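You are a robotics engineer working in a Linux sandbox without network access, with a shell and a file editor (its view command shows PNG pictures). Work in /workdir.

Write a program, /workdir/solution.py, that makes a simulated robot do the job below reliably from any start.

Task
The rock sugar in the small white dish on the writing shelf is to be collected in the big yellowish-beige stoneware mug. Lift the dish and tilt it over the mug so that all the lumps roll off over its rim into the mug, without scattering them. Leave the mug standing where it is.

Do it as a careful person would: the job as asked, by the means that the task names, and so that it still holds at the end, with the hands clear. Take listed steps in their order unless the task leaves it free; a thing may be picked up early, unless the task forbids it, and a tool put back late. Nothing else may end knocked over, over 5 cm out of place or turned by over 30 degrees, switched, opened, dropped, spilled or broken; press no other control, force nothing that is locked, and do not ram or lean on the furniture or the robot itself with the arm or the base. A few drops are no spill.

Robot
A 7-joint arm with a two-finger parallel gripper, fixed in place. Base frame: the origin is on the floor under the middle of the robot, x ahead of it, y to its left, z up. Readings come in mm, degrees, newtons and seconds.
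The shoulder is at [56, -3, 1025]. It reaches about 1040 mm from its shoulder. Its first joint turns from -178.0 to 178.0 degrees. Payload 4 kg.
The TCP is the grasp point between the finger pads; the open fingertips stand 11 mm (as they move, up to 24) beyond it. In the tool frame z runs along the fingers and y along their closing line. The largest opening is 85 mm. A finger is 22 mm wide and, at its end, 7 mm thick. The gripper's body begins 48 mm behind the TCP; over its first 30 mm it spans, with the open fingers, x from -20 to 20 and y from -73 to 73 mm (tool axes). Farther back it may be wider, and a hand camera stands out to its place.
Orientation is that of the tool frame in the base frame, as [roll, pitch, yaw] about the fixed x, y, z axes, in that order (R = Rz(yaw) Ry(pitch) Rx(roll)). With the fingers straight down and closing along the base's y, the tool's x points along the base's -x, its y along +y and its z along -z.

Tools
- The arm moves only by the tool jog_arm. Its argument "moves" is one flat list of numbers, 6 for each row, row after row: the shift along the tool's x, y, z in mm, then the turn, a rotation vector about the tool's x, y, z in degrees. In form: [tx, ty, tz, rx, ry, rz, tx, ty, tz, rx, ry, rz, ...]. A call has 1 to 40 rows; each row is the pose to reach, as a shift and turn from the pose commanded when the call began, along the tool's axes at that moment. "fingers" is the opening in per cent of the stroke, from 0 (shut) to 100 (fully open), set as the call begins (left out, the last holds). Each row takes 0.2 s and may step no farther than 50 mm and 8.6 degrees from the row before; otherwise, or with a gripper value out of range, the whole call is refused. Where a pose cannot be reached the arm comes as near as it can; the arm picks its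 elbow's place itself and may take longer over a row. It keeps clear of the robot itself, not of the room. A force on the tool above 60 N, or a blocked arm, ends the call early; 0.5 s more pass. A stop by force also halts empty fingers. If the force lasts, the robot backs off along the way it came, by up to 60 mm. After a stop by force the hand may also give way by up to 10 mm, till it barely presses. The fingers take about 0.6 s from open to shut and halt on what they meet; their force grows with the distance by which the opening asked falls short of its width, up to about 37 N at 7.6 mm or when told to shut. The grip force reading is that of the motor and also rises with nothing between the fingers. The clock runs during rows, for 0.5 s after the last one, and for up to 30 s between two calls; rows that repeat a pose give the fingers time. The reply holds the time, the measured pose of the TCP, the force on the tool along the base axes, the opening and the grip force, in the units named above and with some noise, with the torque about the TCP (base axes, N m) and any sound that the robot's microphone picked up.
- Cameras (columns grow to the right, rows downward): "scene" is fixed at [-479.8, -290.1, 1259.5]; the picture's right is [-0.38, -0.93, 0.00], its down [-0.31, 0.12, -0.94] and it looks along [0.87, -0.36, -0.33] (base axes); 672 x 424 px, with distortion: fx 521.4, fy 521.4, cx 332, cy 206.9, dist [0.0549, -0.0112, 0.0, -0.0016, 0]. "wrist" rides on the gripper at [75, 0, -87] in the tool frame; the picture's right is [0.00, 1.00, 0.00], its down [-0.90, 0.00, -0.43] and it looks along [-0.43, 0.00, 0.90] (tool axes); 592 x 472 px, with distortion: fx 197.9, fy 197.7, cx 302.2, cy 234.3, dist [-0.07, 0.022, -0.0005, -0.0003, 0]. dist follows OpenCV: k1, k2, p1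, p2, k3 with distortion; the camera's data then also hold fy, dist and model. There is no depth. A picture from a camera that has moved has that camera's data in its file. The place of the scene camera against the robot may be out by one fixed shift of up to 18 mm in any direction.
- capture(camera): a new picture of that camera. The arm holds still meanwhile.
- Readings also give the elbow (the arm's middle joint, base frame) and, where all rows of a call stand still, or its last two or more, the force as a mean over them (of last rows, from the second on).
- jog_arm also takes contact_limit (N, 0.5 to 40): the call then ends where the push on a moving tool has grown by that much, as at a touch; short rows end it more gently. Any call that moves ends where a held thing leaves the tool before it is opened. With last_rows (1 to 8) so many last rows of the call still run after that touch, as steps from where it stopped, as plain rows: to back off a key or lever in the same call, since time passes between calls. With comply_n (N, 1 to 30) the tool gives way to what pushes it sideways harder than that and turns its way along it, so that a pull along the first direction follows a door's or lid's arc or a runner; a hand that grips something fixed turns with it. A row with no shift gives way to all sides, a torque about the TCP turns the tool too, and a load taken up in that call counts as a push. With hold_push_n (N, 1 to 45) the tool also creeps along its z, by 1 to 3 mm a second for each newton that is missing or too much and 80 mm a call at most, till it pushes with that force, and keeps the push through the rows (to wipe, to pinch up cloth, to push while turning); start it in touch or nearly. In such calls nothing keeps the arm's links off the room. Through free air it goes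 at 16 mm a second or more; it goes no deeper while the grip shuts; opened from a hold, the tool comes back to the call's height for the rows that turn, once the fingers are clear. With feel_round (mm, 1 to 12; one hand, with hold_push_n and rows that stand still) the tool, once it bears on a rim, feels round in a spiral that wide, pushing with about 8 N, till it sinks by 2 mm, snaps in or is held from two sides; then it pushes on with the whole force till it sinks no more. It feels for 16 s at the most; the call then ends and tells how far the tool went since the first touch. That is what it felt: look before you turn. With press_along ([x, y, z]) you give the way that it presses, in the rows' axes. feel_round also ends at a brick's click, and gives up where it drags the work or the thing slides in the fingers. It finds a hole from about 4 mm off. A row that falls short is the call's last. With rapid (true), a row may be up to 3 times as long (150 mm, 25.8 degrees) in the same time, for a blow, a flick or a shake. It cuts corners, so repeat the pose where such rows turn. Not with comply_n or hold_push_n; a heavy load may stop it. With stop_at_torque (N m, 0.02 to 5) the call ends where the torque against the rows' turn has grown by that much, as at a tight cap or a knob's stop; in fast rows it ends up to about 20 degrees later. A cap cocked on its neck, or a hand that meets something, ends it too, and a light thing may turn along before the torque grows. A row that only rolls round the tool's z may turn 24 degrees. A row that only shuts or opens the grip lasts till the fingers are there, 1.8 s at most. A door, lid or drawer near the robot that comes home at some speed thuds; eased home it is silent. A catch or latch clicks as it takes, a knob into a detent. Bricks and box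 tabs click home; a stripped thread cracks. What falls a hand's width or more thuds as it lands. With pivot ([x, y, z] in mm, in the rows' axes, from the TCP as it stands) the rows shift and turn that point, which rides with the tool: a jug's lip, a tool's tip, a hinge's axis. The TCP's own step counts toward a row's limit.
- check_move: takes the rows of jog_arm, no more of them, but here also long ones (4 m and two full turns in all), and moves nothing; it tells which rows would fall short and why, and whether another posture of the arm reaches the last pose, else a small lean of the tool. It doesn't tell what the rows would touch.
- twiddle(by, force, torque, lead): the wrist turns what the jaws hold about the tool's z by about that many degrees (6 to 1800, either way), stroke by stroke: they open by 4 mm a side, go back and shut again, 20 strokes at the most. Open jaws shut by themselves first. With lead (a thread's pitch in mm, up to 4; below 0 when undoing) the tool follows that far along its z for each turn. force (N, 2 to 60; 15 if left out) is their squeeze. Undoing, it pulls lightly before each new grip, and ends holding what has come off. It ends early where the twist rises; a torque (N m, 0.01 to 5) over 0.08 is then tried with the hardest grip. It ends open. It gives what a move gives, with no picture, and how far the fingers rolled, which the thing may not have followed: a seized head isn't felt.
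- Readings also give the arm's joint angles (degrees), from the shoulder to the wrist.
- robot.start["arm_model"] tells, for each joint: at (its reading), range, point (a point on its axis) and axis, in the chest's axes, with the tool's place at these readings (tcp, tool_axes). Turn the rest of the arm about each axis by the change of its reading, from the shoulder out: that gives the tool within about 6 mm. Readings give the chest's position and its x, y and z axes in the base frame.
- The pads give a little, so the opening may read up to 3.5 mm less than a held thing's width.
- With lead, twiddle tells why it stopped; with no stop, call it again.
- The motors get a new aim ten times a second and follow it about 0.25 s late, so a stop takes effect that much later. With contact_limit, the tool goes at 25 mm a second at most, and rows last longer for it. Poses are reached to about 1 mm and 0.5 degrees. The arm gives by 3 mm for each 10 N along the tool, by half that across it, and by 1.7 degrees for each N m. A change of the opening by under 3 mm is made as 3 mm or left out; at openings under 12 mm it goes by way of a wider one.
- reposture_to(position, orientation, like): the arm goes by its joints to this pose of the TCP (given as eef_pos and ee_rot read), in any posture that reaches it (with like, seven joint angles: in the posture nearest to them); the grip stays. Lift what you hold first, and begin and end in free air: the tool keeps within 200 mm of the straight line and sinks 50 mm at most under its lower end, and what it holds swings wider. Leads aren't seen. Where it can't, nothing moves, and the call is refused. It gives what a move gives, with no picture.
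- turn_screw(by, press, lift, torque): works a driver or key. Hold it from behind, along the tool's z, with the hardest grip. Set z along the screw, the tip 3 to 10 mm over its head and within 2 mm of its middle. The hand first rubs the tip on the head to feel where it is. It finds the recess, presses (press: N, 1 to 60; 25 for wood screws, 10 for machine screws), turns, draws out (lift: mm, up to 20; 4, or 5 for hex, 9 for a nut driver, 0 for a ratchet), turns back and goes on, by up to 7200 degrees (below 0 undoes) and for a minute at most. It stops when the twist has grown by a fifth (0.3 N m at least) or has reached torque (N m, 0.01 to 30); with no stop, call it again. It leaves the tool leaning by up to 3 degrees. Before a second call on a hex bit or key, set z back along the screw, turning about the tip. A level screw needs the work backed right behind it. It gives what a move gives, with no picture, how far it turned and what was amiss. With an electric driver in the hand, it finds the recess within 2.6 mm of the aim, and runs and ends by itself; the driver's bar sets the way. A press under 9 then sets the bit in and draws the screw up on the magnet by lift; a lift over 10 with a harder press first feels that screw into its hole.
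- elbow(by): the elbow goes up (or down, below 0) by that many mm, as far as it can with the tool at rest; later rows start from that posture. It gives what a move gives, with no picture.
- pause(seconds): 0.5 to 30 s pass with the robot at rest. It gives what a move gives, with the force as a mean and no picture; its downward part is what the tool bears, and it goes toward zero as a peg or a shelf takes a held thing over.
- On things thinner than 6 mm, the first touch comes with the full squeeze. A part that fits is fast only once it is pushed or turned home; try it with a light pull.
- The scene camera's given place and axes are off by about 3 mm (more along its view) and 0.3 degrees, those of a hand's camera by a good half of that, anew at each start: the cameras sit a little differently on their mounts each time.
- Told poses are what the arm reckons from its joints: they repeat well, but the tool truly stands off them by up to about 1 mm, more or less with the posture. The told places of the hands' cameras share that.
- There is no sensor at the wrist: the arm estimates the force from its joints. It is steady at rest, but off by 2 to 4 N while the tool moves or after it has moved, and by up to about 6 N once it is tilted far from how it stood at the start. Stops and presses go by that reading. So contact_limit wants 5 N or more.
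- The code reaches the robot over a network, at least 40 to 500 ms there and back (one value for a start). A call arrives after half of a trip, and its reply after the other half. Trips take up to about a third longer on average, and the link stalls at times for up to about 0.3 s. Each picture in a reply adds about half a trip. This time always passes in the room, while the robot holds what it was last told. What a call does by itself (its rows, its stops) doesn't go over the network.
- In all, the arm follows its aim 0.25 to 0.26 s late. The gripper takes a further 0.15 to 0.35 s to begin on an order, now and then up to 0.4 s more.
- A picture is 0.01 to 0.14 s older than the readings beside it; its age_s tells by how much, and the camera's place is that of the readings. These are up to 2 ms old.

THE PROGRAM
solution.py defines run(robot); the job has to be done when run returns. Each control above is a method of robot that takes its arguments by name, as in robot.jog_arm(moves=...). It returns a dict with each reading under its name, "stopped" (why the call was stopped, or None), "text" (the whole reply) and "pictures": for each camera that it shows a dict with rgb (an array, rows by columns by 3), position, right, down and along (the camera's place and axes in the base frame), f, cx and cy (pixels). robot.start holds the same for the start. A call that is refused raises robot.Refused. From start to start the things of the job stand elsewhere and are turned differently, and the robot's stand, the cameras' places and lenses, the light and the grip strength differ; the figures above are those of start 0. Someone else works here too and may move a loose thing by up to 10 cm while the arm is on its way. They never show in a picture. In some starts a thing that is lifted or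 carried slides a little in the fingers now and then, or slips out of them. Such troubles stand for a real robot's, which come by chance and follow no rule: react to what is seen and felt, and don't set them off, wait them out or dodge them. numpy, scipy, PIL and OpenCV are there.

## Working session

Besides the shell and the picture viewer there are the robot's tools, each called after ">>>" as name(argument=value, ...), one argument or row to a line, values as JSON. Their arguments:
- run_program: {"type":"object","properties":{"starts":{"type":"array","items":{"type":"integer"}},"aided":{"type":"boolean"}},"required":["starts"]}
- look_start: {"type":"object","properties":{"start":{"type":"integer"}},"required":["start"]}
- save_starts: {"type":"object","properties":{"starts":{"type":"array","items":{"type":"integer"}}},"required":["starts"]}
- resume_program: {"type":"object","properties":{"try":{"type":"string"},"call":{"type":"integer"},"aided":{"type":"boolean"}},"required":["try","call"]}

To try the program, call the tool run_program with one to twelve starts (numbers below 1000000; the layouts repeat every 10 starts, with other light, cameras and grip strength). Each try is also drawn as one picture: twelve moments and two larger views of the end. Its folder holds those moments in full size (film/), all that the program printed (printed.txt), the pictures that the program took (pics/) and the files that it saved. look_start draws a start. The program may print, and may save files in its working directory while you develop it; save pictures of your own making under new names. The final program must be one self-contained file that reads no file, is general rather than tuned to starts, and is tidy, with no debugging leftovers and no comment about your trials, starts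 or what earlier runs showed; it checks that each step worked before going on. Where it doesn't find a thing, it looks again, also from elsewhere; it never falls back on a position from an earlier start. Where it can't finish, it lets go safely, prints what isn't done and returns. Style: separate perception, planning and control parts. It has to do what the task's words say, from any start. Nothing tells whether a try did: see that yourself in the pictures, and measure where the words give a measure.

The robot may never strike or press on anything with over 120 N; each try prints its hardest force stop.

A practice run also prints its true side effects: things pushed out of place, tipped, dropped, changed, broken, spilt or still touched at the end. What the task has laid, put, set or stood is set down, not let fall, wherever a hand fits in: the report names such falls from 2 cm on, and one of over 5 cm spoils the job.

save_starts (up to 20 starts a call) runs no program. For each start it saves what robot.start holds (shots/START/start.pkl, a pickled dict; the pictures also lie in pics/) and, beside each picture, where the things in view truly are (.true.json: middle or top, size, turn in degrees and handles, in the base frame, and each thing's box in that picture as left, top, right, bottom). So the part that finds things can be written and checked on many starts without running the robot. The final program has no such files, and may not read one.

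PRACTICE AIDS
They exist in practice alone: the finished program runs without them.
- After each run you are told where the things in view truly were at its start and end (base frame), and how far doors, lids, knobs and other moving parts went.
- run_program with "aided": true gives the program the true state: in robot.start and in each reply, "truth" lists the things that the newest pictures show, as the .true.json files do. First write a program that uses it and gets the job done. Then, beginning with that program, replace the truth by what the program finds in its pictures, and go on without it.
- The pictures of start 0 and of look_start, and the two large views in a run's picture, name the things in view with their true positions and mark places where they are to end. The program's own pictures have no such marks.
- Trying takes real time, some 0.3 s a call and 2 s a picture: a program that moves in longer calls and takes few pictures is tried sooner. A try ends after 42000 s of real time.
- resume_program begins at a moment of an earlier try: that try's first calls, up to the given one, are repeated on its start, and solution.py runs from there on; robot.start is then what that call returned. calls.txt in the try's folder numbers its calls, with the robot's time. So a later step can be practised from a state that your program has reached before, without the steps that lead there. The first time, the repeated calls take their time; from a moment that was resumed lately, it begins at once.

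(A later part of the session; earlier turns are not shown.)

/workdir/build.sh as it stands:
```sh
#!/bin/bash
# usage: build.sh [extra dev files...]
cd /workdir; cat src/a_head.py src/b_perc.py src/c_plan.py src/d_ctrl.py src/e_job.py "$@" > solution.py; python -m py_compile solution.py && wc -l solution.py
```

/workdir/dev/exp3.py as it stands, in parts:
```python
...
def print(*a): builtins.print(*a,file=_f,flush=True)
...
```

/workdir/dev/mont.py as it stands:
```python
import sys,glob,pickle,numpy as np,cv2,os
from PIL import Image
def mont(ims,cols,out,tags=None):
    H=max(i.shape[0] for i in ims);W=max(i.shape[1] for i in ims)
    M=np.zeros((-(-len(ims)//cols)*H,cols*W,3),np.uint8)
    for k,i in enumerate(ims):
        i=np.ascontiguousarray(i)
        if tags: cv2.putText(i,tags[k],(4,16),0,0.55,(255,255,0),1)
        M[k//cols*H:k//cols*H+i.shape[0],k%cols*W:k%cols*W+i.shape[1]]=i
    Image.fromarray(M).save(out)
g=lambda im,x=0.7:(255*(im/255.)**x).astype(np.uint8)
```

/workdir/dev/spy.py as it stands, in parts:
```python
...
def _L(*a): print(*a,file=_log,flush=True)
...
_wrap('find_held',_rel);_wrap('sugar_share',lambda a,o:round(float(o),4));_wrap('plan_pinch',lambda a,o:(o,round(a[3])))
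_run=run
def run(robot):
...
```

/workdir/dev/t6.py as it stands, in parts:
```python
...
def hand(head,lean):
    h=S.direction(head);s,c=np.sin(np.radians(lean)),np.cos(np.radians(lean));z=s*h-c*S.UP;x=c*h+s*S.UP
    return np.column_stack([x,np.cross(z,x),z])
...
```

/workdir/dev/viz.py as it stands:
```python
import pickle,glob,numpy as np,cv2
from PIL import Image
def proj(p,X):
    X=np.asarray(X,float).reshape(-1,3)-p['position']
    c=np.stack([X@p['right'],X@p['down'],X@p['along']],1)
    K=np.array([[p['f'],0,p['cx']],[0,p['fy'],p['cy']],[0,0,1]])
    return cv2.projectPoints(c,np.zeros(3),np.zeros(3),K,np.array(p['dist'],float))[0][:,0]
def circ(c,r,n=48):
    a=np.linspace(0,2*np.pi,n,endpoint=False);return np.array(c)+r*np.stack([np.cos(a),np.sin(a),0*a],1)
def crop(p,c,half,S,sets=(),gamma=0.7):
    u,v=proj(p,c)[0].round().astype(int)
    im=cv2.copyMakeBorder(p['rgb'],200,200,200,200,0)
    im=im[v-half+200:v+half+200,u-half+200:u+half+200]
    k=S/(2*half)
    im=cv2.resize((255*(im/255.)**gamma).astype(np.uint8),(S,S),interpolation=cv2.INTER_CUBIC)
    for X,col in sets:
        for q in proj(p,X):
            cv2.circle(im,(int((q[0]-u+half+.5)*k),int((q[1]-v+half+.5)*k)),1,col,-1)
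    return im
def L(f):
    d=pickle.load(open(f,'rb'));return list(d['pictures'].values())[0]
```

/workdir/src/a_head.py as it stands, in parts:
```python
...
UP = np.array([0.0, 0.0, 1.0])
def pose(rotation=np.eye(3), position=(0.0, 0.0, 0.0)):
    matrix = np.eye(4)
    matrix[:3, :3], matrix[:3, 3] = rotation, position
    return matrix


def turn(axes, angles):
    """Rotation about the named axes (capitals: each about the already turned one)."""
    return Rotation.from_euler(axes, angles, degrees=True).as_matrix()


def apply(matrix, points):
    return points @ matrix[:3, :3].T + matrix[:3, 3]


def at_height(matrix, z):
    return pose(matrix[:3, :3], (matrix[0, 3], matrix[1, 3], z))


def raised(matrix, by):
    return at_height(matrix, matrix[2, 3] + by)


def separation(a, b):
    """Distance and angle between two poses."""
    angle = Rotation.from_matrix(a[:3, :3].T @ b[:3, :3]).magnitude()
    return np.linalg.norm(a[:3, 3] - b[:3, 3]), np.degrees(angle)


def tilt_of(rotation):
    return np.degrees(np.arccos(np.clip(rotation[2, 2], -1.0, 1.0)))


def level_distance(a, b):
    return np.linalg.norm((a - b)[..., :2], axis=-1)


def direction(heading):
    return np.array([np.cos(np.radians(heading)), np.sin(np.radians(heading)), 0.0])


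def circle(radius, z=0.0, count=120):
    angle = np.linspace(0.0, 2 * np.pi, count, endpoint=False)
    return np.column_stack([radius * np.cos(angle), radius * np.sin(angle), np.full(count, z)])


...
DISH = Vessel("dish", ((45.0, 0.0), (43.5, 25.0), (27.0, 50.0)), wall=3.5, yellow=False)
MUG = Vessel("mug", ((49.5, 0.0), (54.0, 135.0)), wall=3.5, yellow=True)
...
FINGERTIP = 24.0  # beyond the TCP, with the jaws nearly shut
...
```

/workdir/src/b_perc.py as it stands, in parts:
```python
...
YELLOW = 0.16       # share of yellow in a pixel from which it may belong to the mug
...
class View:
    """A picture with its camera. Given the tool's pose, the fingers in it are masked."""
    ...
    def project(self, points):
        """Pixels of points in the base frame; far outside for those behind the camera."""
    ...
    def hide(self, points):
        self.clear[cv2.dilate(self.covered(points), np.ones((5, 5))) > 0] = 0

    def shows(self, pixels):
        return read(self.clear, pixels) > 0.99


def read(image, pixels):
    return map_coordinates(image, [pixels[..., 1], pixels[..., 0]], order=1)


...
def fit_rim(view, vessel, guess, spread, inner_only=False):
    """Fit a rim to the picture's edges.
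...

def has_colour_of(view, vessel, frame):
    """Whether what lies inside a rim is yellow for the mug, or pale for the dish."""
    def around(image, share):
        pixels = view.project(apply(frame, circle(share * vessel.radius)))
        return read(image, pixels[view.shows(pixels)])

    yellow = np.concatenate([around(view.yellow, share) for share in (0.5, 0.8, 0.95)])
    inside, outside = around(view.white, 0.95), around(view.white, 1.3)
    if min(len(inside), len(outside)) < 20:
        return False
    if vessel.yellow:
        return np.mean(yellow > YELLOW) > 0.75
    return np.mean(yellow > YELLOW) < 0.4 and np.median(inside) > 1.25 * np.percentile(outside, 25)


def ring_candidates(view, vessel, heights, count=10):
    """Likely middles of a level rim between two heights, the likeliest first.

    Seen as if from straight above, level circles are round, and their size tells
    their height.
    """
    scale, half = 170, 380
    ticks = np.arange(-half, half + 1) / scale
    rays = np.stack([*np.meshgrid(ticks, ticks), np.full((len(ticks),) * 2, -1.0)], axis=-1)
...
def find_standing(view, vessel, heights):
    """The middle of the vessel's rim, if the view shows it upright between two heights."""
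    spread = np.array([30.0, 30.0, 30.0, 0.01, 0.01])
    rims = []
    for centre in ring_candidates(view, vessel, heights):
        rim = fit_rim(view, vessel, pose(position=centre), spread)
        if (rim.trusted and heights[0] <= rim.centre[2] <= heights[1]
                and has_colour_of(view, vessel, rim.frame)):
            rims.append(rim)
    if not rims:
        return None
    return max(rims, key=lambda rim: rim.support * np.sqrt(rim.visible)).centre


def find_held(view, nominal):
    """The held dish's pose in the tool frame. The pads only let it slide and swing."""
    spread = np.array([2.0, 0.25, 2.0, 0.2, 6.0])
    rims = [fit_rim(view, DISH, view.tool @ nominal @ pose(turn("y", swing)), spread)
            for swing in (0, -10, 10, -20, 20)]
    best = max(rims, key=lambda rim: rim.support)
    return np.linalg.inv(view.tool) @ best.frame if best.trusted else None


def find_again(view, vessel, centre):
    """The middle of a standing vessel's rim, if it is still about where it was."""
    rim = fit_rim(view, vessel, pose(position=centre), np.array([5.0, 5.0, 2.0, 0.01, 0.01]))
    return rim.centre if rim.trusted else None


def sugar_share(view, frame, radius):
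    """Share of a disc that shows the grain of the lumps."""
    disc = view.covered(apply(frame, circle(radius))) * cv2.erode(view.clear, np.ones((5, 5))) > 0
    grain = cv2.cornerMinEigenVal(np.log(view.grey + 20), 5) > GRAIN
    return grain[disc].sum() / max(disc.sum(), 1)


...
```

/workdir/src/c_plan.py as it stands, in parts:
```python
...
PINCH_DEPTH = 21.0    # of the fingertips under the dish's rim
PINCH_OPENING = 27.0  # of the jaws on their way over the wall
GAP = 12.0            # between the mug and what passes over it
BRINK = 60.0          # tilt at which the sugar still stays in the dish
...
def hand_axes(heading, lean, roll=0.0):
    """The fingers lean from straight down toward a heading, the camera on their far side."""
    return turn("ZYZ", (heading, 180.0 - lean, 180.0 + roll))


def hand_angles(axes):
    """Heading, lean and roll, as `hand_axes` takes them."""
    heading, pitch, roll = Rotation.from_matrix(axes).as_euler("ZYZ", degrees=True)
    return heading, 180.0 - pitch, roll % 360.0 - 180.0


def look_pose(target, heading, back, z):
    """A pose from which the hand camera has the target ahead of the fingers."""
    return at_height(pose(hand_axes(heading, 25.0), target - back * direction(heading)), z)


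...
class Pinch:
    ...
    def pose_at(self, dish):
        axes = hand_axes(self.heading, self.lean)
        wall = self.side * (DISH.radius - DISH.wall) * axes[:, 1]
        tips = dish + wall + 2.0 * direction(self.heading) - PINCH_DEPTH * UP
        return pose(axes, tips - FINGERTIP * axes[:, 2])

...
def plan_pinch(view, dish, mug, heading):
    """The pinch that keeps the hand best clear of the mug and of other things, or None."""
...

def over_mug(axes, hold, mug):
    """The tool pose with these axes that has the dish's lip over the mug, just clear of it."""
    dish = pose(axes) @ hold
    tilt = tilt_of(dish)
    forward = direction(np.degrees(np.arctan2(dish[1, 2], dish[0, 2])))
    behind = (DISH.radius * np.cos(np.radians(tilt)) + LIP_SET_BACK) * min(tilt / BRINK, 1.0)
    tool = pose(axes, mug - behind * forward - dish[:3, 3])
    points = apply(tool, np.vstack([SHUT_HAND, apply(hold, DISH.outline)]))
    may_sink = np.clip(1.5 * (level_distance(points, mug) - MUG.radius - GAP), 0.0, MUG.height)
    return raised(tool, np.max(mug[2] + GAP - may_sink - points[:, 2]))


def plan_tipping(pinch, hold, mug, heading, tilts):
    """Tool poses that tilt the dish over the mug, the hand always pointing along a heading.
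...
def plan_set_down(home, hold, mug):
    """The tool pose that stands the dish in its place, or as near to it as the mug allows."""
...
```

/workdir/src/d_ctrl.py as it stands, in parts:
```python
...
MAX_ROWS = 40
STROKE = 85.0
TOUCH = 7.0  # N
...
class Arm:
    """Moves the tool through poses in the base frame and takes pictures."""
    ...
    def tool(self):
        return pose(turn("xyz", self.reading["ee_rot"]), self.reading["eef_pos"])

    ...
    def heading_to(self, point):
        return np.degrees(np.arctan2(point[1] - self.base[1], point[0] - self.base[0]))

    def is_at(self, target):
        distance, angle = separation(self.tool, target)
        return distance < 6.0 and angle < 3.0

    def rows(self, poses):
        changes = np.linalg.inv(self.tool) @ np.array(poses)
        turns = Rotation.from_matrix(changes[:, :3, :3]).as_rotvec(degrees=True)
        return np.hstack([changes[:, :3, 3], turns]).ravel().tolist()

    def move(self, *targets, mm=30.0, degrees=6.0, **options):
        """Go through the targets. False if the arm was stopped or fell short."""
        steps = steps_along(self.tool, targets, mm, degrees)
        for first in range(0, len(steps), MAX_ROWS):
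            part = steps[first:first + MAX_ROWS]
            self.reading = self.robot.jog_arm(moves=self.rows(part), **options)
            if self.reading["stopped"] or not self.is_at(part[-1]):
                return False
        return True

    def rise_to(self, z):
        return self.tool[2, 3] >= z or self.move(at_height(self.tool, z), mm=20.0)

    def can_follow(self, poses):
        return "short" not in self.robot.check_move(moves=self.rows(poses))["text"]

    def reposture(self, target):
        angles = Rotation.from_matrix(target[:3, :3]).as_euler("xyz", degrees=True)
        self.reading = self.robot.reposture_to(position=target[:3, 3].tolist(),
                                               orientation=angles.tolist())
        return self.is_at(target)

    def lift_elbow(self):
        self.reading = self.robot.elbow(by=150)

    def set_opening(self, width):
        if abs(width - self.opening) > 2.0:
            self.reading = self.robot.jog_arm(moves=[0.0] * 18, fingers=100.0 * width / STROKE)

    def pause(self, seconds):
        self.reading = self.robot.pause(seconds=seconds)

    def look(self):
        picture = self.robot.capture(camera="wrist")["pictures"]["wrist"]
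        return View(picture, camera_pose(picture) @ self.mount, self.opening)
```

```bash
cd /workdir && python - <<'E'
s=open('src/b_perc.py').read()
a=s.index('def find_held');b=s.index('def find_again')
s=s[:a]+'''def find_held(view, nominal):
    """The held dish's pose in the tool frame. The pads only let it slide and swing."""
    spread = np.array([2.0, 0.25, 2.0, 0.2, 6.0])
    guesses = [view.tool @ nominal @ pose(turn("y", swing)) for swing in (0, -10, 10, -20, 20)]
    for inner_only in (False, True):
        rims = [fit_rim(view, DISH, guess, spread, inner_only) for guess in guesses]
        best = max(rims, key=lambda rim: rim.support)
        if best.trusted:
            return np.linalg.inv(view.tool) @ best.frame
    return None


'''+s[b:]
a=s.index('def has_colour_of');b=s.index('def ring_candidates')
s=s[:a]+'''def has_colour_of(view, vessel, centre, if_unseen=False):
    """Whether what lies inside a level rim is yellow for the mug, or pale for the dish."""
    def around(image, share):
        pixels = view.project(circle(share * vessel.radius) + centre)
        return read(image, pixels[view.shows(pixels)])

    yellow = np.concatenate([around(view.yellow, share) for share in (0.5, 0.8, 0.95)])
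    inside, outside = around(view.white, 0.95), around(view.white, 1.3)
    if min(len(inside), len(outside)) < 20:
        return if_unseen
    if vessel.yellow:
        return np.mean(yellow > YELLOW) > 0.75
    return np.mean(yellow > YELLOW) < 0.4 and np.median(inside) > 1.25 * np.percentile(outside, 25)


'''+s[b:]
s=s.replace("has_colour_of(view, vessel, rim.frame)","has_colour_of(view, vessel, rim.centre)")
open('src/b_perc.py','w').write(s)
s=open('src/d_ctrl.py').read()
s=s.replace('''        return "short" not in self.robot.check_move(moves=self.rows(poses))["text"]''','''        return "every row is in reach" in self.robot.check_move(moves=self.rows(poses))["text"]''')
s=s.replace('''                                               orientation=angles.tolist())
        return self.is_at(target)
''','''                                               orientation=angles.tolist())
''')
s=s.replace('''            if self.reading["stopped"] or not self.is_at(part[-1]):
                return False
''','''            if self.reading["stopped"] or not self.is_at(part[-1]):
                self.pause(0.5)
                return False
''')
open('src/d_ctrl.py','w').write(s)
s=open('src/c_plan.py').read()
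s=s.replace('''def look_pose(target, heading, back, z):
    """A pose from which the hand camera has the target ahead of the fingers."""
    return at_height(pose(hand_axes(heading, 25.0), target - back * direction(heading)), z)
''','''def look_pose(target, heading, back, z, lean=25.0):
    """A pose from which the hand camera has the target ahead of the fingers."""
    return at_height(pose(hand_axes(heading, lean), target - back * direction(heading)), z)
''')
s=s.replace('''def over_mug(axes''','''def lifted_clear(tool, hold, mug):
    """The tool pose raised till the held dish passes well over the mug."""
    lowest = apply(tool @ hold, DISH.outline)[:, 2].min()
    return raised(tool, max(mug[2] + 2 * GAP - lowest, 0.0))


def over_mug(axes''')
open('src/c_plan.py','w').write(s)
E
cat > src/e_job.py <<'E'
# ------------------------------------------------------------------- the job

ATTEMPTS = 6
MUG_HEIGHTS = (550.0, 1000.0)  # between which its rim is first sought
MOVED = 10.0                   # shift from which a thing counts as moved
LAST_TILTS = (122.0, 128.0, 134.0)
BARE = 0.015                   # share of grain that a vessel may show without sugar


class Setback(Exception):
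    """A step did not work."""


def require(condition, trouble):
    if not condition:
        raise Setback(trouble)


class Job:
    def __init__(self, robot):
        self.robot = robot
        self.arm = Arm(robot)
        self.mug = None   # the middles of the rims, as last seen
        self.dish = None
        self.pinch = None
        self.hold = None  # the dish in the tool frame, while it is held
        self.home = None  # the dish in the base frame, before it was lifted
        self.poured = False

    @property
    def safe_height(self):
        """Of the TCP, for the fingers to pass over the mug."""
        return self.mug[2] + FINGERTIP + 2 * GAP

    # Finding and watching the vessels

    def find_on_shelf(self, view, vessel):
        level = self.mug[2] - MUG.height + vessel.height
        return find_standing(view, vessel, (level - 25.0, level + 25.0))

    def first_heading(self):
        """Toward the mug if one of the first pictures shows it, else toward the hand."""
        for picture in self.robot.start["pictures"].values():
            mug = find_standing(View(picture), MUG, MUG_HEIGHTS)
            if mug is not None:
                return self.arm.heading_to(mug)
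        return self.arm.heading_to(self.arm.tool[:3, 3])

    def search(self):
        """Swing the hand round, high up, till it sees the mug with the dish beside it."""
        arm, start = self.arm, np.asarray(self.robot.start["eef_pos"])
        reach = max(level_distance(start, arm.base), 400.0)
        first = self.first_heading()
        arm.set_opening(STROKE)
        for swing in (0, 25, -25, 50, -50):
            now = arm.heading_to(arm.tool[:3, 3])
            sweep = (first + swing - now + 180.0) % 360.0 - 180.0
            arc = now + np.linspace(0.0, sweep, 2 + int(abs(sweep) / 20))[1:]
            arm.move(*(look_pose(arm.base, heading, -reach, start[2]) for heading in arc))
            view = arm.look()
            mug = find_standing(view, MUG, MUG_HEIGHTS)
            if mug is not None:
                self.mug = mug
                self.dish = self.find_on_shelf(view, DISH)
                if self.dish is not None:
                    break
        require(self.mug is not None, "the mug was not found")

    def survey(self):
        """Locate both vessels from close by. Returns the view that shows the dish."""
        middle = self.mug if self.dish is None else (self.mug + self.dish) / 2
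        heading = self.arm.heading_to(middle)
        self.arm.set_opening(STROKE)
        mug = dish = dish_view = None
        for swing, back, height in ((0, 130, 145), (0, 190, 200), (35, 130, 145),
                                    (-35, 130, 145), (0, 60, 170)):
            self.arm.move(look_pose(middle, heading + swing, back, self.mug[2] + height))
            view = self.arm.look()
            if mug is None:
                mug = self.find_on_shelf(view, MUG)
            if dish is None:
                dish, dish_view = self.find_on_shelf(view, DISH), view
            if mug is not None and dish is not None:
                self.mug, self.dish = mug, dish
                return dish_view
        self.dish = None
        raise Setback(f"the {'mug' if mug is None else 'dish'} was not found upright")

    def watch_dish(self, view):
        """Take the standing dish's place anew; it must not have moved far."""
        dish = find_again(view, DISH, self.dish)
        require(dish is not None and level_distance(dish, self.dish) < MOVED,
                "the dish is not where it was")
        self.dish = dish

    def watch_mug(self, view):
        """False if the mug has left its place. Where the view shows it, that is noted."""
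        if self.hold is not None:
            view.hide(apply(view.tool @ self.hold, DISH.outline))
        mug = find_again(view, MUG, self.mug)
        if mug is None:
            mug = self.find_on_shelf(view, MUG)
        if mug is None:
            return has_colour_of(view, MUG, self.mug, if_unseen=True)
        stayed = level_distance(mug, self.mug) < MOVED
        self.mug = np.append(mug[:2], self.mug[2])
        return stayed

    def watch_hold(self):
        """Look how the dish sits in the fingers now. Returns the view."""
        require(self.arm.has_wall, "the dish slipped out of the fingers")
        view = self.arm.look()
        hold = find_held(view, self.pinch.hold)
        if hold is not None:
            self.hold = hold
        return view

    def seek_mug_with_dish(self):
        """Draw the held dish back till the mug is in plain view."""
        for back, height in ((110.0, 90.0), (190.0, 150.0), (150.0, 200.0)):
            self.carry(look_pose(self.mug, self.arm.heading_to(self.mug), back,
                                 self.mug[2] + height, self.pinch.lean), mm=20.0, degrees=4.0)
            if self.watch_mug(self.watch_hold()):
                return
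        raise Setback("the mug is not where it was")

    # Taking the dish

    def reach_for_dish(self):
        """Bring the open fingers down on either side of the dish's wall."""
        arm, view = self.arm, self.survey()
        self.pinch = plan_pinch(view, self.dish, self.mug, arm.heading_to(self.dish))
        require(self.pinch is not None, "the mug leaves the hand no room at the dish")
        require(arm.move(at_height(self.pinch.pose_at(self.dish), self.safe_height)),
                "the dish is out of reach")
        arm.lift_elbow()
        arm.set_opening(PINCH_OPENING)
        view = arm.look()
        require(self.watch_mug(view), "the mug is not where it was")
        self.watch_dish(view)
        require(arm.move(raised(self.pinch.pose_at(self.dish), PINCH_DEPTH + 15.0),
                         mm=10.0, contact_limit=TOUCH), "something is in the way above the dish")
        self.watch_dish(arm.look())
        target = self.pinch.pose_at(self.dish)
        require(arm.move(raised(target, PINCH_DEPTH + 10.0), target, target,
                         mm=4.0, contact_limit=TOUCH), "the fingers met something at the dish")

    def carry(self, *targets, **speed):
        arrived = self.arm.move(*targets, **speed)
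        require(self.arm.has_wall, "the dish slipped out of the fingers")
        require(arrived, "the arm did not get through with the dish")

    def lift_dish(self, choosy):
        """Pinch the wall, try the hold just above the shelf, then lift higher than the mug."""
        def look_at_hold():
            view = self.watch_hold()
            shift, swing = separation(first, self.hold)
            require(not choosy or (shift < 8.0 and swing < 12.0), "the dish slid in the fingers")
            return view

        arm = self.arm
        arm.set_opening(0.0)
        require(arm.has_wall, "the fingers missed the dish's wall")
        self.hold = self.pinch.hold
        self.watch_hold()
        self.home, first = arm.tool @ self.hold, self.hold
        self.carry(raised(arm.tool, 10.0), mm=3.0)
        arm.pause(1.0)
        look_at_hold()
        self.carry(lifted_clear(arm.tool, self.hold, self.mug), mm=15.0)
        if not self.watch_mug(look_at_hold()):
            self.seek_mug_with_dish()

    # Pouring

    def tipping(self, heading, first, last, rows):
        tilts = np.linspace(first, last, rows)
        return plan_tipping(self.pinch, self.hold, self.mug, heading, tilts)

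    def go_over_mug(self, last_tilt):
        """Hold the dish level over the mug. Returns a heading at which the arm can tip it."""
        for swing in (0, 15, -15, 30, -30):
            heading = self.arm.heading_to(self.mug) + swing
            path = self.tipping(heading, 0.0, last_tilt, MAX_ROWS)
            self.carry(lifted_clear(path[0], self.hold, self.mug), mm=20.0, degrees=4.0)
            self.arm.lift_elbow()
            if self.arm.can_follow(path):
                return heading
        raise Setback("the arm can't tilt the dish over the mug")

    def level_dish(self):
        """Turn a tilted dish back over the mug, by the arm's joints if no path does it."""
        arm, tilt = self.arm, tilt_of(self.arm.tool @ self.hold)
        if tilt < BRINK / 2:
            return
        path = self.tipping(hand_angles(arm.tool[:3, :3])[0], tilt, 0.0, int(tilt / 3.5))
        if not arm.move(*path, degrees=8.0) and arm.has_wall:
            arm.move(raised(arm.tool, 100.0))
            arm.reposture(raised(path[-1], 100.0))

    def pour(self):
        """Tilt the dish over the mug, farther each time, till it is seen to be empty."""
        for last_tilt in LAST_TILTS:
            heading = self.go_over_mug(last_tilt)
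            self.carry(*self.tipping(heading, 0.0, BRINK, 25), degrees=7.0)
            if not self.watch_mug(self.watch_hold()):
                self.level_dish()
                self.seek_mug_with_dish()
                continue
            self.carry(*self.tipping(heading, BRINK, last_tilt, 32), mm=10.0)
            self.arm.pause(1.5)
            self.level_dish()
            view = self.watch_hold()
            self.poured = sugar_share(view, view.tool @ self.hold, 0.82 * DISH.radius) < BARE
            if self.poured:
                return
        raise Setback("some sugar is still in the dish")

    # Finishing

    def put_back(self):
        """Stand the held dish where it came from, upright however it has slid."""
        def standing():
            return plan_set_down(self.home, self.hold, self.mug)

        arm = self.arm
        self.level_dish()
        if arm.tool[2, 3] > self.mug[2]:
            self.carry(lifted_clear(arm.tool, self.hold, self.mug),
                       lifted_clear(standing(), self.hold, self.mug), mm=20.0, degrees=4.0)
            self.watch_mug(self.watch_hold())
            self.carry(lifted_clear(standing(), self.hold, self.mug), mm=20.0, degrees=4.0)
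        for _ in range(3):
            if arm.move(raised(standing(), 12.0), mm=10.0, contact_limit=TOUCH):
                self.watch_hold()
                arm.move(raised(standing(), 6.0), raised(standing(), -2.0),
                         mm=1.5, contact_limit=TOUCH)
            if arm.tool[2, 3] < standing()[2, 3] + 7.0:
                break
        self.dish = (arm.tool @ self.hold)[:3, 3]

    def withdraw(self):
        """Leave the dish on the shelf and the hand empty above the vessels."""
        if self.hold is not None and self.arm.has_wall:
            try:
                self.put_back()
            except Setback:
                if self.arm.has_wall:
                    raise
        self.hold = None
        if self.arm.opening < PINCH_OPENING:
            self.arm.set_opening(PINCH_OPENING)
        if self.mug is not None:
            self.arm.rise_to(self.safe_height)

    def inspect(self):
        """Look into the mug, then check that both vessels stand in their places."""
        mug, dish = self.mug, self.home[:3, 3]
        self.arm.move(look_pose(mug, self.arm.heading_to(mug), 100.0, mug[2] + 110.0))
        floor = pose(position=mug - (MUG.height - 15.0) * UP)
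        sugar = sugar_share(self.arm.look(), floor, 0.7 * MUG.radius)
        self.survey()
        require(sugar > BARE, "no sugar can be made out in the mug")
        require(level_distance(self.mug, mug) < 3 * MOVED, "the mug has moved")
        require(level_distance(self.dish, dish) < 5 * MOVED, "the dish is out of its place")

    def do(self):
        for attempt in range(ATTEMPTS):
            try:
                if self.dish is None:
                    self.search()
                self.reach_for_dish()
                self.lift_dish(choosy=attempt < ATTEMPTS / 2)
                self.pour()
            except (Setback, self.robot.Refused) as trouble:
                print(f"Attempt {attempt + 1}: {trouble}.")
            self.withdraw()
            if self.poured:
                self.inspect()
                return
        raise Setback("no attempt worked")


def run(robot):
    job = Job(robot)
    try:
        job.do()
    except (Setback, robot.Refused) as trouble:
        state = "the dish is emptied, but" if job.poured else "the sugar is not all in the mug:"
        print(f"Not done: {state} {trouble}.")
    else:
        print("Done: the sugar is in the mug and the dish is back in its place.")
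E
python - <<'E'
s=open('/workdir/dev/spy.py').read()
s=s.replace("_run=run","""_fit=fit_rim
def find_again(view, vessel, centre, _f=find_again):
    r=_fit(view, vessel, pose(position=centre), np.array([5.0, 5.0, 2.0, 0.01, 0.01]));_L('       support %.2f vis %.2f'%(r.support,r.visible),'colour',has_colour_of(view,vessel,centre))
    return _f(view,vessel,centre)
_run=run""")
open('/workdir/dev/spy.py','w').write(s)
E
./build.sh dev/spy.py
```

```text
920 solution.py
```

>>> run_program(
  starts=[20,21,22,23,24,25,26,27,28,29],
)

```text
start 20: the program ran to its end; ended at 84 s after 40 calls; force stops 0; side effects: none; picture: runs/007_start20/film.png
truly, at the start (base frame, mm): sugar dish middle [200.0, -620.0, 745.0], turned -90.0 degrees; stoneware mug middle [74.0, -704.0, 787.0], turned -165.0 degrees
truly, at the end (base frame, mm): sugar dish middle [200.0, -616.0, 745.0], turned -86.0 degrees; stoneware mug middle [74.0, -704.0, 787.0], turned -165.0 degrees; pencil middle [148.0, -834.0, 809.0], turned -29.0 degrees; pen middle [200.0, -836.0, 795.0], turned -152.0 degrees; marker pen middle [178.0, -833.0, 791.0], turned 17.0 degrees; pen middle [151.0, -865.0, 795.0], turned 29.0 degrees; pencil middle [203.0, -865.0, 809.0], turned 150.0 degrees; booklet middle [370.0, -757.0, 786.0], turned -173.0 degrees; booklet middle [370.0, -759.0, 782.0], turned -173.0 degrees; envelope middle [-79.0, -755.0, 742.0], turned 7.0 degrees; envelope middle [-80.0, -753.0, 741.0], turned 1.0 degrees; booklet middle [-76.0, -754.0, 737.0], turned 1.0 degrees; booklet middle [-71.0, -750.0, 729.0], turned -3.0 degrees; pen pot middle [176.0, -850.0, 769.0], turned -90.0 degrees; pen middle [174.0, -878.0, 795.0], turned 91.0 degrees; letter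 middle [380.0, -770.0, 789.0], its own corners [[434.0, -596.0, 789.0], [234.0, -661.0, 789.0], [326.0, -944.0, 786.0], [525.0, -879.0, 785.0]], 100% lying open
Done: the sugar is in the mug and the dish is back in its place.

start 21: the program ran to its end; ended at 86 s after 40 calls; force stops 0; side effects: none; picture: runs/007_start21/film.png
truly, at the start (base frame, mm): sugar dish middle [250.0, -670.0, 745.0], turned -90.0 degrees; stoneware mug middle [124.0, -754.0, 787.0], turned -165.0 degrees
truly, at the end (base frame, mm): sugar dish middle [248.0, -669.0, 745.0], turned -89.0 degrees; stoneware mug middle [124.0, -754.0, 787.0], turned -165.0 degrees; pencil middle [198.0, -884.0, 809.0], turned -29.0 degrees; pen middle [250.0, -886.0, 795.0], turned -152.0 degrees; marker pen middle [228.0, -883.0, 791.0], turned 17.0 degrees; pen middle [201.0, -915.0, 795.0], turned 29.0 degrees; pencil middle [253.0, -915.0, 809.0], turned 150.0 degrees; envelope middle [-29.0, -805.0, 742.0], turned 7.0 degrees; envelope middle [-30.0, -803.0, 741.0], turned 1.0 degrees; booklet middle [-26.0, -804.0, 737.0], turned 1.0 degrees; booklet middle [-21.0, -800.0, 729.0], turned -3.0 degrees; booklet middle [420.0, -807.0, 786.0], turned -173.0 degrees; envelope middle [-29.0, -804.0, 732.0], turned 7.0 degrees; pen pot middle [226.0, -900.0, 769.0], turned -90.0 degrees; booklet middle [420.0, -809.0, 782.0], turned -173.0 degrees; booklet middle [-20.0, -805.0, 722.0], turned 0.0 degrees
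Done: the sugar is in the mug and the dish is back in its place.

start 22: the program ran to its end; ended at 96 s after 40 calls; force stops 0; side effects: none; picture: runs/007_start22/film.png
truly, at the start (base frame, mm): sugar dish middle [200.0, -670.0, 745.0], turned -90.0 degrees; stoneware mug middle [74.0, -754.0, 787.0], turned -165.0 degrees
truly, at the end (base frame, mm): sugar dish middle [201.0, -669.0, 745.0], turned -91.0 degrees; stoneware mug middle [74.0, -754.0, 787.0], turned -165.0 degrees; pencil middle [148.0, -884.0, 809.0], turned -29.0 degrees; pen middle [200.0, -886.0, 795.0], turned -152.0 degrees; marker pen middle [177.0, -883.0, 791.0], turned 17.0 degrees; pen middle [151.0, -915.0, 795.0], turned 29.0 degrees; pencil middle [203.0, -915.0, 809.0], turned 150.0 degrees; booklet middle [369.0, -807.0, 786.0], turned -173.0 degrees; booklet middle [370.0, -809.0, 782.0], turned -173.0 degrees; envelope middle [-79.0, -805.0, 742.0], turned 7.0 degrees; envelope middle [-80.0, -803.0, 741.0], turned 1.0 degrees; pen pot middle [175.0, -900.0, 769.0], turned -90.0 degrees; booklet middle [-77.0, -804.0, 737.0], turned 1.0 degrees; booklet middle [-71.0, -800.0, 729.0], turned -3.0 degrees; pen middle [174.0, -928.0, 795.0], turned 91.0 degrees; letter middle [380.0, -820.0, 789.0], its own corners [[434.0, -646.0, 789.0], [234.0, -711.0, 789.0], [326.0, -994.0, 786.0], [525.0, -929.0, 785.0]], 100% lying open
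Done: the sugar is in the mug and the dish is back in its place.

start 23: the program ran to its end; ended at 96 s after 41 calls; force stops 0; side effects: none; picture: runs/007_start23/film.png
truly, at the start (base frame, mm): sugar dish middle [200.0, -620.0, 745.0], turned -90.0 degrees; stoneware mug middle [74.0, -704.0, 787.0], turned -165.0 degrees
truly, at the end (base frame, mm): sugar dish middle [199.0, -620.0, 745.0], turned -93.0 degrees; stoneware mug middle [74.0, -704.0, 787.0], turned -165.0 degrees; pencil middle [148.0, -834.0, 809.0], turned -29.0 degrees; pen middle [200.0, -836.0, 795.0], turned -152.0 degrees; marker pen middle [177.0, -833.0, 791.0], turned 17.0 degrees; pen middle [151.0, -865.0, 795.0], turned 29.0 degrees; pencil middle [203.0, -865.0, 809.0], turned 150.0 degrees; booklet middle [369.0, -757.0, 786.0], turned -173.0 degrees; booklet middle [370.0, -759.0, 782.0], turned -173.0 degrees; envelope middle [-79.0, -755.0, 742.0], turned 7.0 degrees; envelope middle [-80.0, -753.0, 741.0], turned 1.0 degrees; pen pot middle [175.0, -850.0, 769.0], turned -90.0 degrees; booklet middle [-77.0, -754.0, 737.0], turned 1.0 degrees; booklet middle [-71.0, -750.0, 729.0], turned -3.0 degrees; pen middle [174.0, -878.0, 795.0], turned 91.0 degrees; letter middle [380.0, -770.0, 789.0], its own corners [[434.0, -596.0, 789.0], [234.0, -661.0, 789.0], [326.0, -944.0, 786.0], [525.0, -879.0, 785.0]], 100% lying open
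Done: the sugar is in the mug and the dish is back in its place.

start 24: the program ran to its end; ended at 84 s after 41 calls; force stops 0; side effects: none; picture: runs/007_start24/film.png
truly, at the start (base frame, mm): sugar dish middle [250.0, -670.0, 745.0], turned -90.0 degrees; stoneware mug middle [124.0, -754.0, 787.0], turned -165.0 degrees; crumpled wrapper middle [-368.0, -641.0, 1151.0], turned 180.0 degrees
truly, at the end (base frame, mm): sugar dish middle [250.0, -677.0, 745.0], turned -90.0 degrees; stoneware mug middle [124.0, -754.0, 787.0], turned -165.0 degrees; pencil middle [198.0, -884.0, 809.0], turned -29.0 degrees; pen middle [250.0, -886.0, 795.0], turned -152.0 degrees; marker pen middle [227.0, -883.0, 791.0], turned 17.0 degrees; pen middle [201.0, -915.0, 795.0], turned 29.0 degrees; pencil middle [253.0, -915.0, 809.0], turned 150.0 degrees; envelope middle [-29.0, -805.0, 742.0], turned 7.0 degrees; envelope middle [-30.0, -803.0, 741.0], turned 1.0 degrees; booklet middle [419.0, -807.0, 786.0], turned -173.0 degrees; booklet middle [-27.0, -804.0, 737.0], turned 1.0 degrees; booklet middle [-21.0, -800.0, 729.0], turned -3.0 degrees; booklet middle [420.0, -809.0, 782.0], turned -173.0 degrees; pen pot middle [225.0, -900.0, 769.0], turned -90.0 degrees; envelope middle [-29.0, -804.0, 732.0], turned 7.0 degrees; pen middle [224.0, -928.0, 795.0], turned 91.0 degrees
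Done: the sugar is in the mug and the dish is back in its place.

start 25: the program ran to its end; ended at 83 s after 40 calls; force stops 0; side effects: none; picture: runs/007_start25/film.png
truly, at the start (base frame, mm): sugar dish middle [200.0, -670.0, 745.0], turned -90.0 degrees; stoneware mug middle [74.0, -754.0, 787.0], turned -165.0 degrees; crumpled wrapper middle [-418.0, -641.0, 1151.0], turned 180.0 degrees
truly, at the end (base frame, mm): sugar dish middle [202.0, -666.0, 745.0], turned -82.0 degrees; stoneware mug middle [74.0, -754.0, 787.0], turned -165.0 degrees; pencil middle [148.0, -884.0, 809.0], turned -29.0 degrees; pen middle [200.0, -886.0, 795.0], turned -152.0 degrees; marker pen middle [177.0, -883.0, 791.0], turned 17.0 degrees; pen middle [151.0, -915.0, 795.0], turned 29.0 degrees; pencil middle [203.0, -915.0, 809.0], turned 150.0 degrees; booklet middle [369.0, -807.0, 786.0], turned -173.0 degrees; booklet middle [370.0, -809.0, 782.0], turned -173.0 degrees; envelope middle [-79.0, -805.0, 742.0], turned 7.0 degrees; envelope middle [-80.0, -803.0, 741.0], turned 1.0 degrees; booklet middle [-77.0, -804.0, 737.0], turned 1.0 degrees; pen pot middle [175.0, -900.0, 769.0], turned -90.0 degrees; booklet middle [-71.0, -800.0, 729.0], turned -3.0 degrees; letter middle [380.0, -820.0, 789.0], its own corners [[434.0, -646.0, 789.0], [234.0, -711.0, 789.0], [326.0, -994.0, 786.0], [525.0, -929.0, 785.0]], 100% lying open; pen middle [174.0, -928.0, 795.0], turned 91.0 degrees
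Done: the sugar is in the mug and the dish is back in its place.

start 26: the program ran to its end; ended at 112 s after 48 calls; force stops 0; side effects: none; picture: runs/007_start26/film.png
truly, at the start (base frame, mm): sugar dish middle [200.0, -620.0, 745.0], turned -90.0 degrees; stoneware mug middle [74.0, -704.0, 787.0], turned -165.0 degrees
truly, at the end (base frame, mm): sugar dish middle [200.0, -620.0, 745.0], turned -89.0 degrees; stoneware mug middle [74.0, -704.0, 787.0], turned -165.0 degrees; pencil middle [148.0, -834.0, 809.0], turned -29.0 degrees; pen middle [200.0, -836.0, 795.0], turned -152.0 degrees; marker pen middle [177.0, -833.0, 791.0], turned 17.0 degrees; pencil middle [203.0, -865.0, 809.0], turned 150.0 degrees; pen middle [151.0, -865.0, 795.0], turned 29.0 degrees; pen middle [174.0, -878.0, 795.0], turned 91.0 degrees; pen pot middle [175.0, -850.0, 769.0], turned -90.0 degrees; booklet middle [369.0, -757.0, 786.0], turned -173.0 degrees; booklet middle [370.0, -759.0, 782.0], turned -173.0 degrees; letter middle [380.0, -770.0, 789.0], its own corners [[434.0, -596.0, 789.0], [234.0, -661.0, 789.0], [326.0, -944.0, 786.0], [525.0, -879.0, 785.0]], 100% lying open; booklet middle [388.0, -764.0, 774.0], turned -180.0 degrees; envelope middle [-79.0, -755.0, 742.0], turned 7.0 degrees; envelope middle [-80.0, -753.0, 741.0], turned 1.0 degrees; wallet middle [50.0, -840.0, 729.0], turned -80.0 degrees
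Done: the sugar is in the mug and the dish is back in its place.

start 27: the program ran to its end; ended at 83 s after 40 calls; force stops 0; side effects: none; picture: runs/007_start27/film.png
truly, at the start (base frame, mm): sugar dish middle [250.0, -670.0, 745.0], turned -90.0 degrees; stoneware mug middle [124.0, -754.0, 787.0], turned -165.0 degrees
truly, at the end (base frame, mm): sugar dish middle [251.0, -667.0, 745.0], turned -85.0 degrees; stoneware mug middle [124.0, -754.0, 787.0], turned -165.0 degrees; pencil middle [198.0, -884.0, 809.0], turned -29.0 degrees; pen middle [250.0, -886.0, 795.0], turned -152.0 degrees; marker pen middle [227.0, -883.0, 791.0], turned 17.0 degrees; pen middle [201.0, -915.0, 795.0], turned 29.0 degrees; pencil middle [253.0, -915.0, 809.0], turned 150.0 degrees; booklet middle [419.0, -807.0, 786.0], turned -173.0 degrees; envelope middle [-29.0, -805.0, 742.0], turned 7.0 degrees; envelope middle [-30.0, -803.0, 741.0], turned 1.0 degrees; booklet middle [-27.0, -804.0, 737.0], turned 1.0 degrees; booklet middle [-21.0, -800.0, 729.0], turned -3.0 degrees; booklet middle [420.0, -809.0, 782.0], turned -173.0 degrees; pen pot middle [225.0, -900.0, 769.0], turned -90.0 degrees; envelope middle [-29.0, -804.0, 732.0], turned 7.0 degrees; pen middle [224.0, -928.0, 795.0], turned 91.0 degrees
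Done: the sugar is in the mug and the dish is back in its place.

start 28: the program ran to its end; ended at 84 s after 40 calls; force stops 0; side effects: none; picture: runs/007_start28/film.png
truly, at the start (base frame, mm): sugar dish middle [200.0, -670.0, 745.0], turned -90.0 degrees; stoneware mug middle [74.0, -754.0, 787.0], turned -165.0 degrees; crumpled wrapper middle [-418.0, -641.0, 1151.0], turned 180.0 degrees
truly, at the end (base frame, mm): sugar dish middle [202.0, -665.0, 745.0], turned -83.0 degrees; stoneware mug middle [74.0, -754.0, 787.0], turned -165.0 degrees; pencil middle [148.0, -884.0, 809.0], turned -29.0 degrees; pen middle [200.0, -886.0, 795.0], turned -152.0 degrees; marker pen middle [177.0, -883.0, 791.0], turned 17.0 degrees; pen middle [151.0, -915.0, 795.0], turned 29.0 degrees; pencil middle [203.0, -915.0, 809.0], turned 150.0 degrees; booklet middle [369.0, -807.0, 786.0], turned -173.0 degrees; booklet middle [370.0, -809.0, 782.0], turned -173.0 degrees; envelope middle [-79.0, -805.0, 742.0], turned 7.0 degrees; envelope middle [-80.0, -803.0, 741.0], turned 1.0 degrees; booklet middle [-77.0, -804.0, 737.0], turned 1.0 degrees; booklet middle [-71.0, -800.0, 729.0], turned -3.0 degrees; pen pot middle [175.0, -900.0, 769.0], turned -90.0 degrees; letter middle [380.0, -820.0, 789.0], its own corners [[434.0, -646.0, 789.0], [234.0, -711.0, 789.0], [326.0, -994.0, 786.0], [525.0, -929.0, 785.0]], 100% lying open; pen middle [174.0, -928.0, 795.0], turned 91.0 degrees
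Done: the sugar is in the mug and the dish is back in its place.

start 29: the program ran to its end; ended at 86 s after 40 calls; force stops 0; side effects: none; picture: runs/007_start29/film.png
truly, at the start (base frame, mm): sugar dish middle [200.0, -620.0, 745.0], turned -90.0 degrees; stoneware mug middle [74.0, -704.0, 787.0], turned -165.0 degrees
truly, at the end (base frame, mm): sugar dish middle [197.0, -620.0, 745.0], turned -93.0 degrees; stoneware mug middle [74.0, -704.0, 787.0], turned -165.0 degrees; pencil middle [148.0, -834.0, 809.0], turned -29.0 degrees; pen middle [200.0, -836.0, 795.0], turned -152.0 degrees; marker pen middle [177.0, -833.0, 791.0], turned 17.0 degrees; pen middle [151.0, -865.0, 795.0], turned 29.0 degrees; pencil middle [203.0, -865.0, 809.0], turned 150.0 degrees; booklet middle [369.0, -757.0, 786.0], turned -173.0 degrees; booklet middle [370.0, -759.0, 782.0], turned -173.0 degrees; envelope middle [-79.0, -755.0, 742.0], turned 7.0 degrees; envelope middle [-80.0, -753.0, 741.0], turned 1.0 degrees; pen pot middle [175.0, -850.0, 769.0], turned -90.0 degrees; booklet middle [-77.0, -754.0, 737.0], turned 1.0 degrees; booklet middle [-71.0, -750.0, 729.0], turned -3.0 degrees; pen middle [174.0, -878.0, 795.0], turned 91.0 degrees; letter middle [380.0, -770.0, 789.0], its own corners [[434.0, -596.0, 789.0], [234.0, -661.0, 789.0], [326.0, -944.0, 786.0], [525.0, -879.0, 785.0]], 100% lying open
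Done: the sugar is in the mug and the dish is back in its place.
```

```bash
cd /workdir/dev && cat > summ.py <<'E'
import sys,glob,re
for r in sorted(glob.glob('/workdir/runs/'+sys.argv[1])):
    L=open(r+'/log.txt').read().split('\n')
    held=[re.sub(r'array|[()\[\] ]','',l.split('find_held')[1]).split(',') for l in L if 'find_held' in l]
    held=' '.join('None' if h[0]=='None' else f'{float(h[2]):.0f}/{float(h[4]):.0f}' for h in held)
    w=[re.search(r' w ([\d.]+)',l).group(1) for l in L if ' w ' in l and float(re.search(r' w ([\d.]+)',l).group(1))<15]
    sup=[l.split()[1]+'/'+l.split()[3]+l.split()[5][0] for l in L if 'support' in l]
    sh=[l.split()[1] for l in L if 'sugar_share' in l]
    P=[re.findall(r'-?\d+\.?\d*',l.replace('float64',''))for l in L if 'plan_pinch' in l]
    P=[f'{float(p[0])-float(p[3]):.0f},{p[1]},{p[2]}' for p in P if len(p)>3]
    dz=[re.findall(r'-?\d+\.?\d*',l)[-1] for l in L if "find_again ('dish', array" in l]
    J=[re.findall(r'\[([-\d ]+)\]',l)[-1] for l in L if 'pour/pause' in l]
    print(r.split('/')[-1],'pinch',P,'dz',dz,'held',held,'w',w[:1],min(w,default=''),'sh',sh,'sup',' '.join(sup),'J',J,'None:',sum('None)' in l for l in L))
    for l in L:
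        if (l.startswith('check') and 'every row' not in l) or (re.match(r' *\d+\.\d ',l) and 'lift_elbow' not in l and not re.search(r'\] *(mean force: \[.*\])? *$',l)):print('     ',l[:330])
E
python summ.py '007_*'; cat > fin.py <<'E'
from mont import *
from viz import *
ims=[];tags=[]
for r in sorted(glob.glob('/workdir/runs/'+sys.argv[1])):
    f=sorted(glob.glob(r+'/*_inspect_wrist.pkl'))
    if not f:continue
    p=L(f[-1]);ims.append(cv2.resize(g(p['rgb'][20:290,150:420]),None,fx=1.4,fy=1.4,interpolation=cv2.INTER_CUBIC));tags.append(r.split('/')[-1])
mont(ims,5,'/workdir/dev/v/a.png',tags)
E
python fin.py '007_*'
```

```text
007_start20 pinch ['-15,20.0,1'] dz ['772.4', '771.'] held 5/-1 2/1 2/1 1/0 1/1 2/1 2/1 w ['6.1'] 5.8 sh ['0.0', '0.6165'] sup 0.87/1.00T 1.00/0.83T 0.97/0.75T 0.79/1.00T 0.78/0.65T 0.83/1.00T J [' -67   72   20  114  -18 -104  120'] None: 0
007_start21 pinch ['-15,20.0,1'] dz ['767.7', '766.3'] held 6/-0 3/-0 3/-3 3/-1 3/-0 4/-4 3/-1 w ['6.0'] 5.5 sh ['0.0024', '0.6874'] sup 0.91/1.00T 1.00/0.82T 0.89/0.74T 0.82/1.00T 0.85/0.62T 0.79/1.00T J ['-62  74  26 102 -20 -94 117'] None: 2
007_start22 pinch ['-15,20.0,1'] dz ['768.5', '767.7'] held 3/0 2/0 1/-4 1/-4 1/-4 2/-7 1/-3 w ['5.9'] 5.2 sh ['0.0021', '0.4816'] sup 0.88/1.00T 1.00/0.83T 0.94/0.74T 0.81/1.00T 0.92/0.62T 0.82/1.00T J ['-63  77  29 103 -23 -97 113'] None: 0
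007_start23 pinch ['-15,20.0,1'] dz ['767.', '765.6'] held 8/-2 5/-2 6/-4 4/-5 2/-16 2/-15 -0/-17 w ['6.0'] 4.0 sh ['0.003', '0.4893'] sup 0.88/1.00T 1.00/0.82T 0.89/0.73T 0.79/1.00T 0.93/0.57T 0.63/1.00T J [' -58   79   34  111  -29 -102  104'] None: 0
007_start24 pinch ['-15,20.0,1'] dz ['764.2', '763.6'] held 2/-7 3/-0 4/-4 4/-2 3/-2 4/-2 3/-1 w ['5.9'] 5.9 sh ['0.0', '0.4833'] sup 0.81/1.00T 0.93/0.83T 0.62/0.73T 0.89/1.00T 0.78/0.60T 0.85/1.00T J ['-51  82  43 102 -30 -87 101'] None: 0
        73.7 withdraw/put_back {'moves': 10, 'contact_limit': 7.0} [ 210.4 -669.1  770.1] w 5.9 F [-1.2 -1.1 -1. ] [-76  53  -2  83  21  19 -32] stopped in row 10: the force on the tool changed by as much as was asked; the commanded pose now lies on the row's line, as far along as the tool got stopped in row 10: the force on the tool 
007_start25 pinch ['-15,20.0,1'] dz ['765.7', '765.'] held 2/2 0/-1 0/-4 -0/-1 0/-1 1/-4 -0/-2 w ['6.0'] 6.0 sh ['0.0004', '0.4652'] sup 0.89/1.00T 1.00/0.82T 0.82/0.75T 0.86/1.00T 0.87/0.66T 0.87/1.00T J ['-51  85  48 104 -33 -85  96'] None: 0
007_start26 pinch ['-15,20.0,1'] dz ['768.8', '767.'] held 7/-2 4/-1 6/-5 6/-3 4/-2 6/-5 4/-2 w ['6.0'] 6.0 sh ['0.0001', '0.4319'] sup 0.85/1.00T 1.00/0.82T 0.98/0.74T 0.81/1.00T 0.90/0.58T 0.81/1.00T J [' -59   78   33  111  -27 -101  106'] None: 4
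007_start27 pinch ['-15,20.0,1'] dz ['768.', '766.4'] held 7/-2 4/-2 4/-2 5/-2 4/-2 4/-2 4/-2 w ['6.0'] 6.0 sh ['0.0', '0.5471'] sup 0.92/1.00T 1.00/0.83T 0.96/0.74T 0.87/1.00T 0.90/0.58T 0.88/1.00T J ['-55  79  37 102 -27 -90 107'] None: 0
007_start28 pinch ['-15,20.0,1'] dz ['767.5', '766.4'] held 3/0 2/0 2/-3 2/-0 3/-0 0/2 2/-0 w ['6.4'] 6.0 sh ['0.0', '0.6021'] sup 0.82/1.00T 1.00/0.82T 0.92/0.75T 0.79/1.00T 0.87/0.66T 0.76/1.00T J ['-62  76  31 104 -22 -93 112'] None: 0
007_start29 pinch ['-15,20.0,1'] dz ['768.3', '767.2'] held 7/-0 4/-0 3/-6 4/-3 2/-6 1/-9 1/-8 w ['6.0'] 4.4 sh ['0.0', '0.4401'] sup 0.89/1.00T 1.00/0.83T 0.96/0.75T 0.81/1.00T 0.85/0.60T 0.82/1.00T J [' -61   77   30  112  -25 -104  109'] None: 1
```

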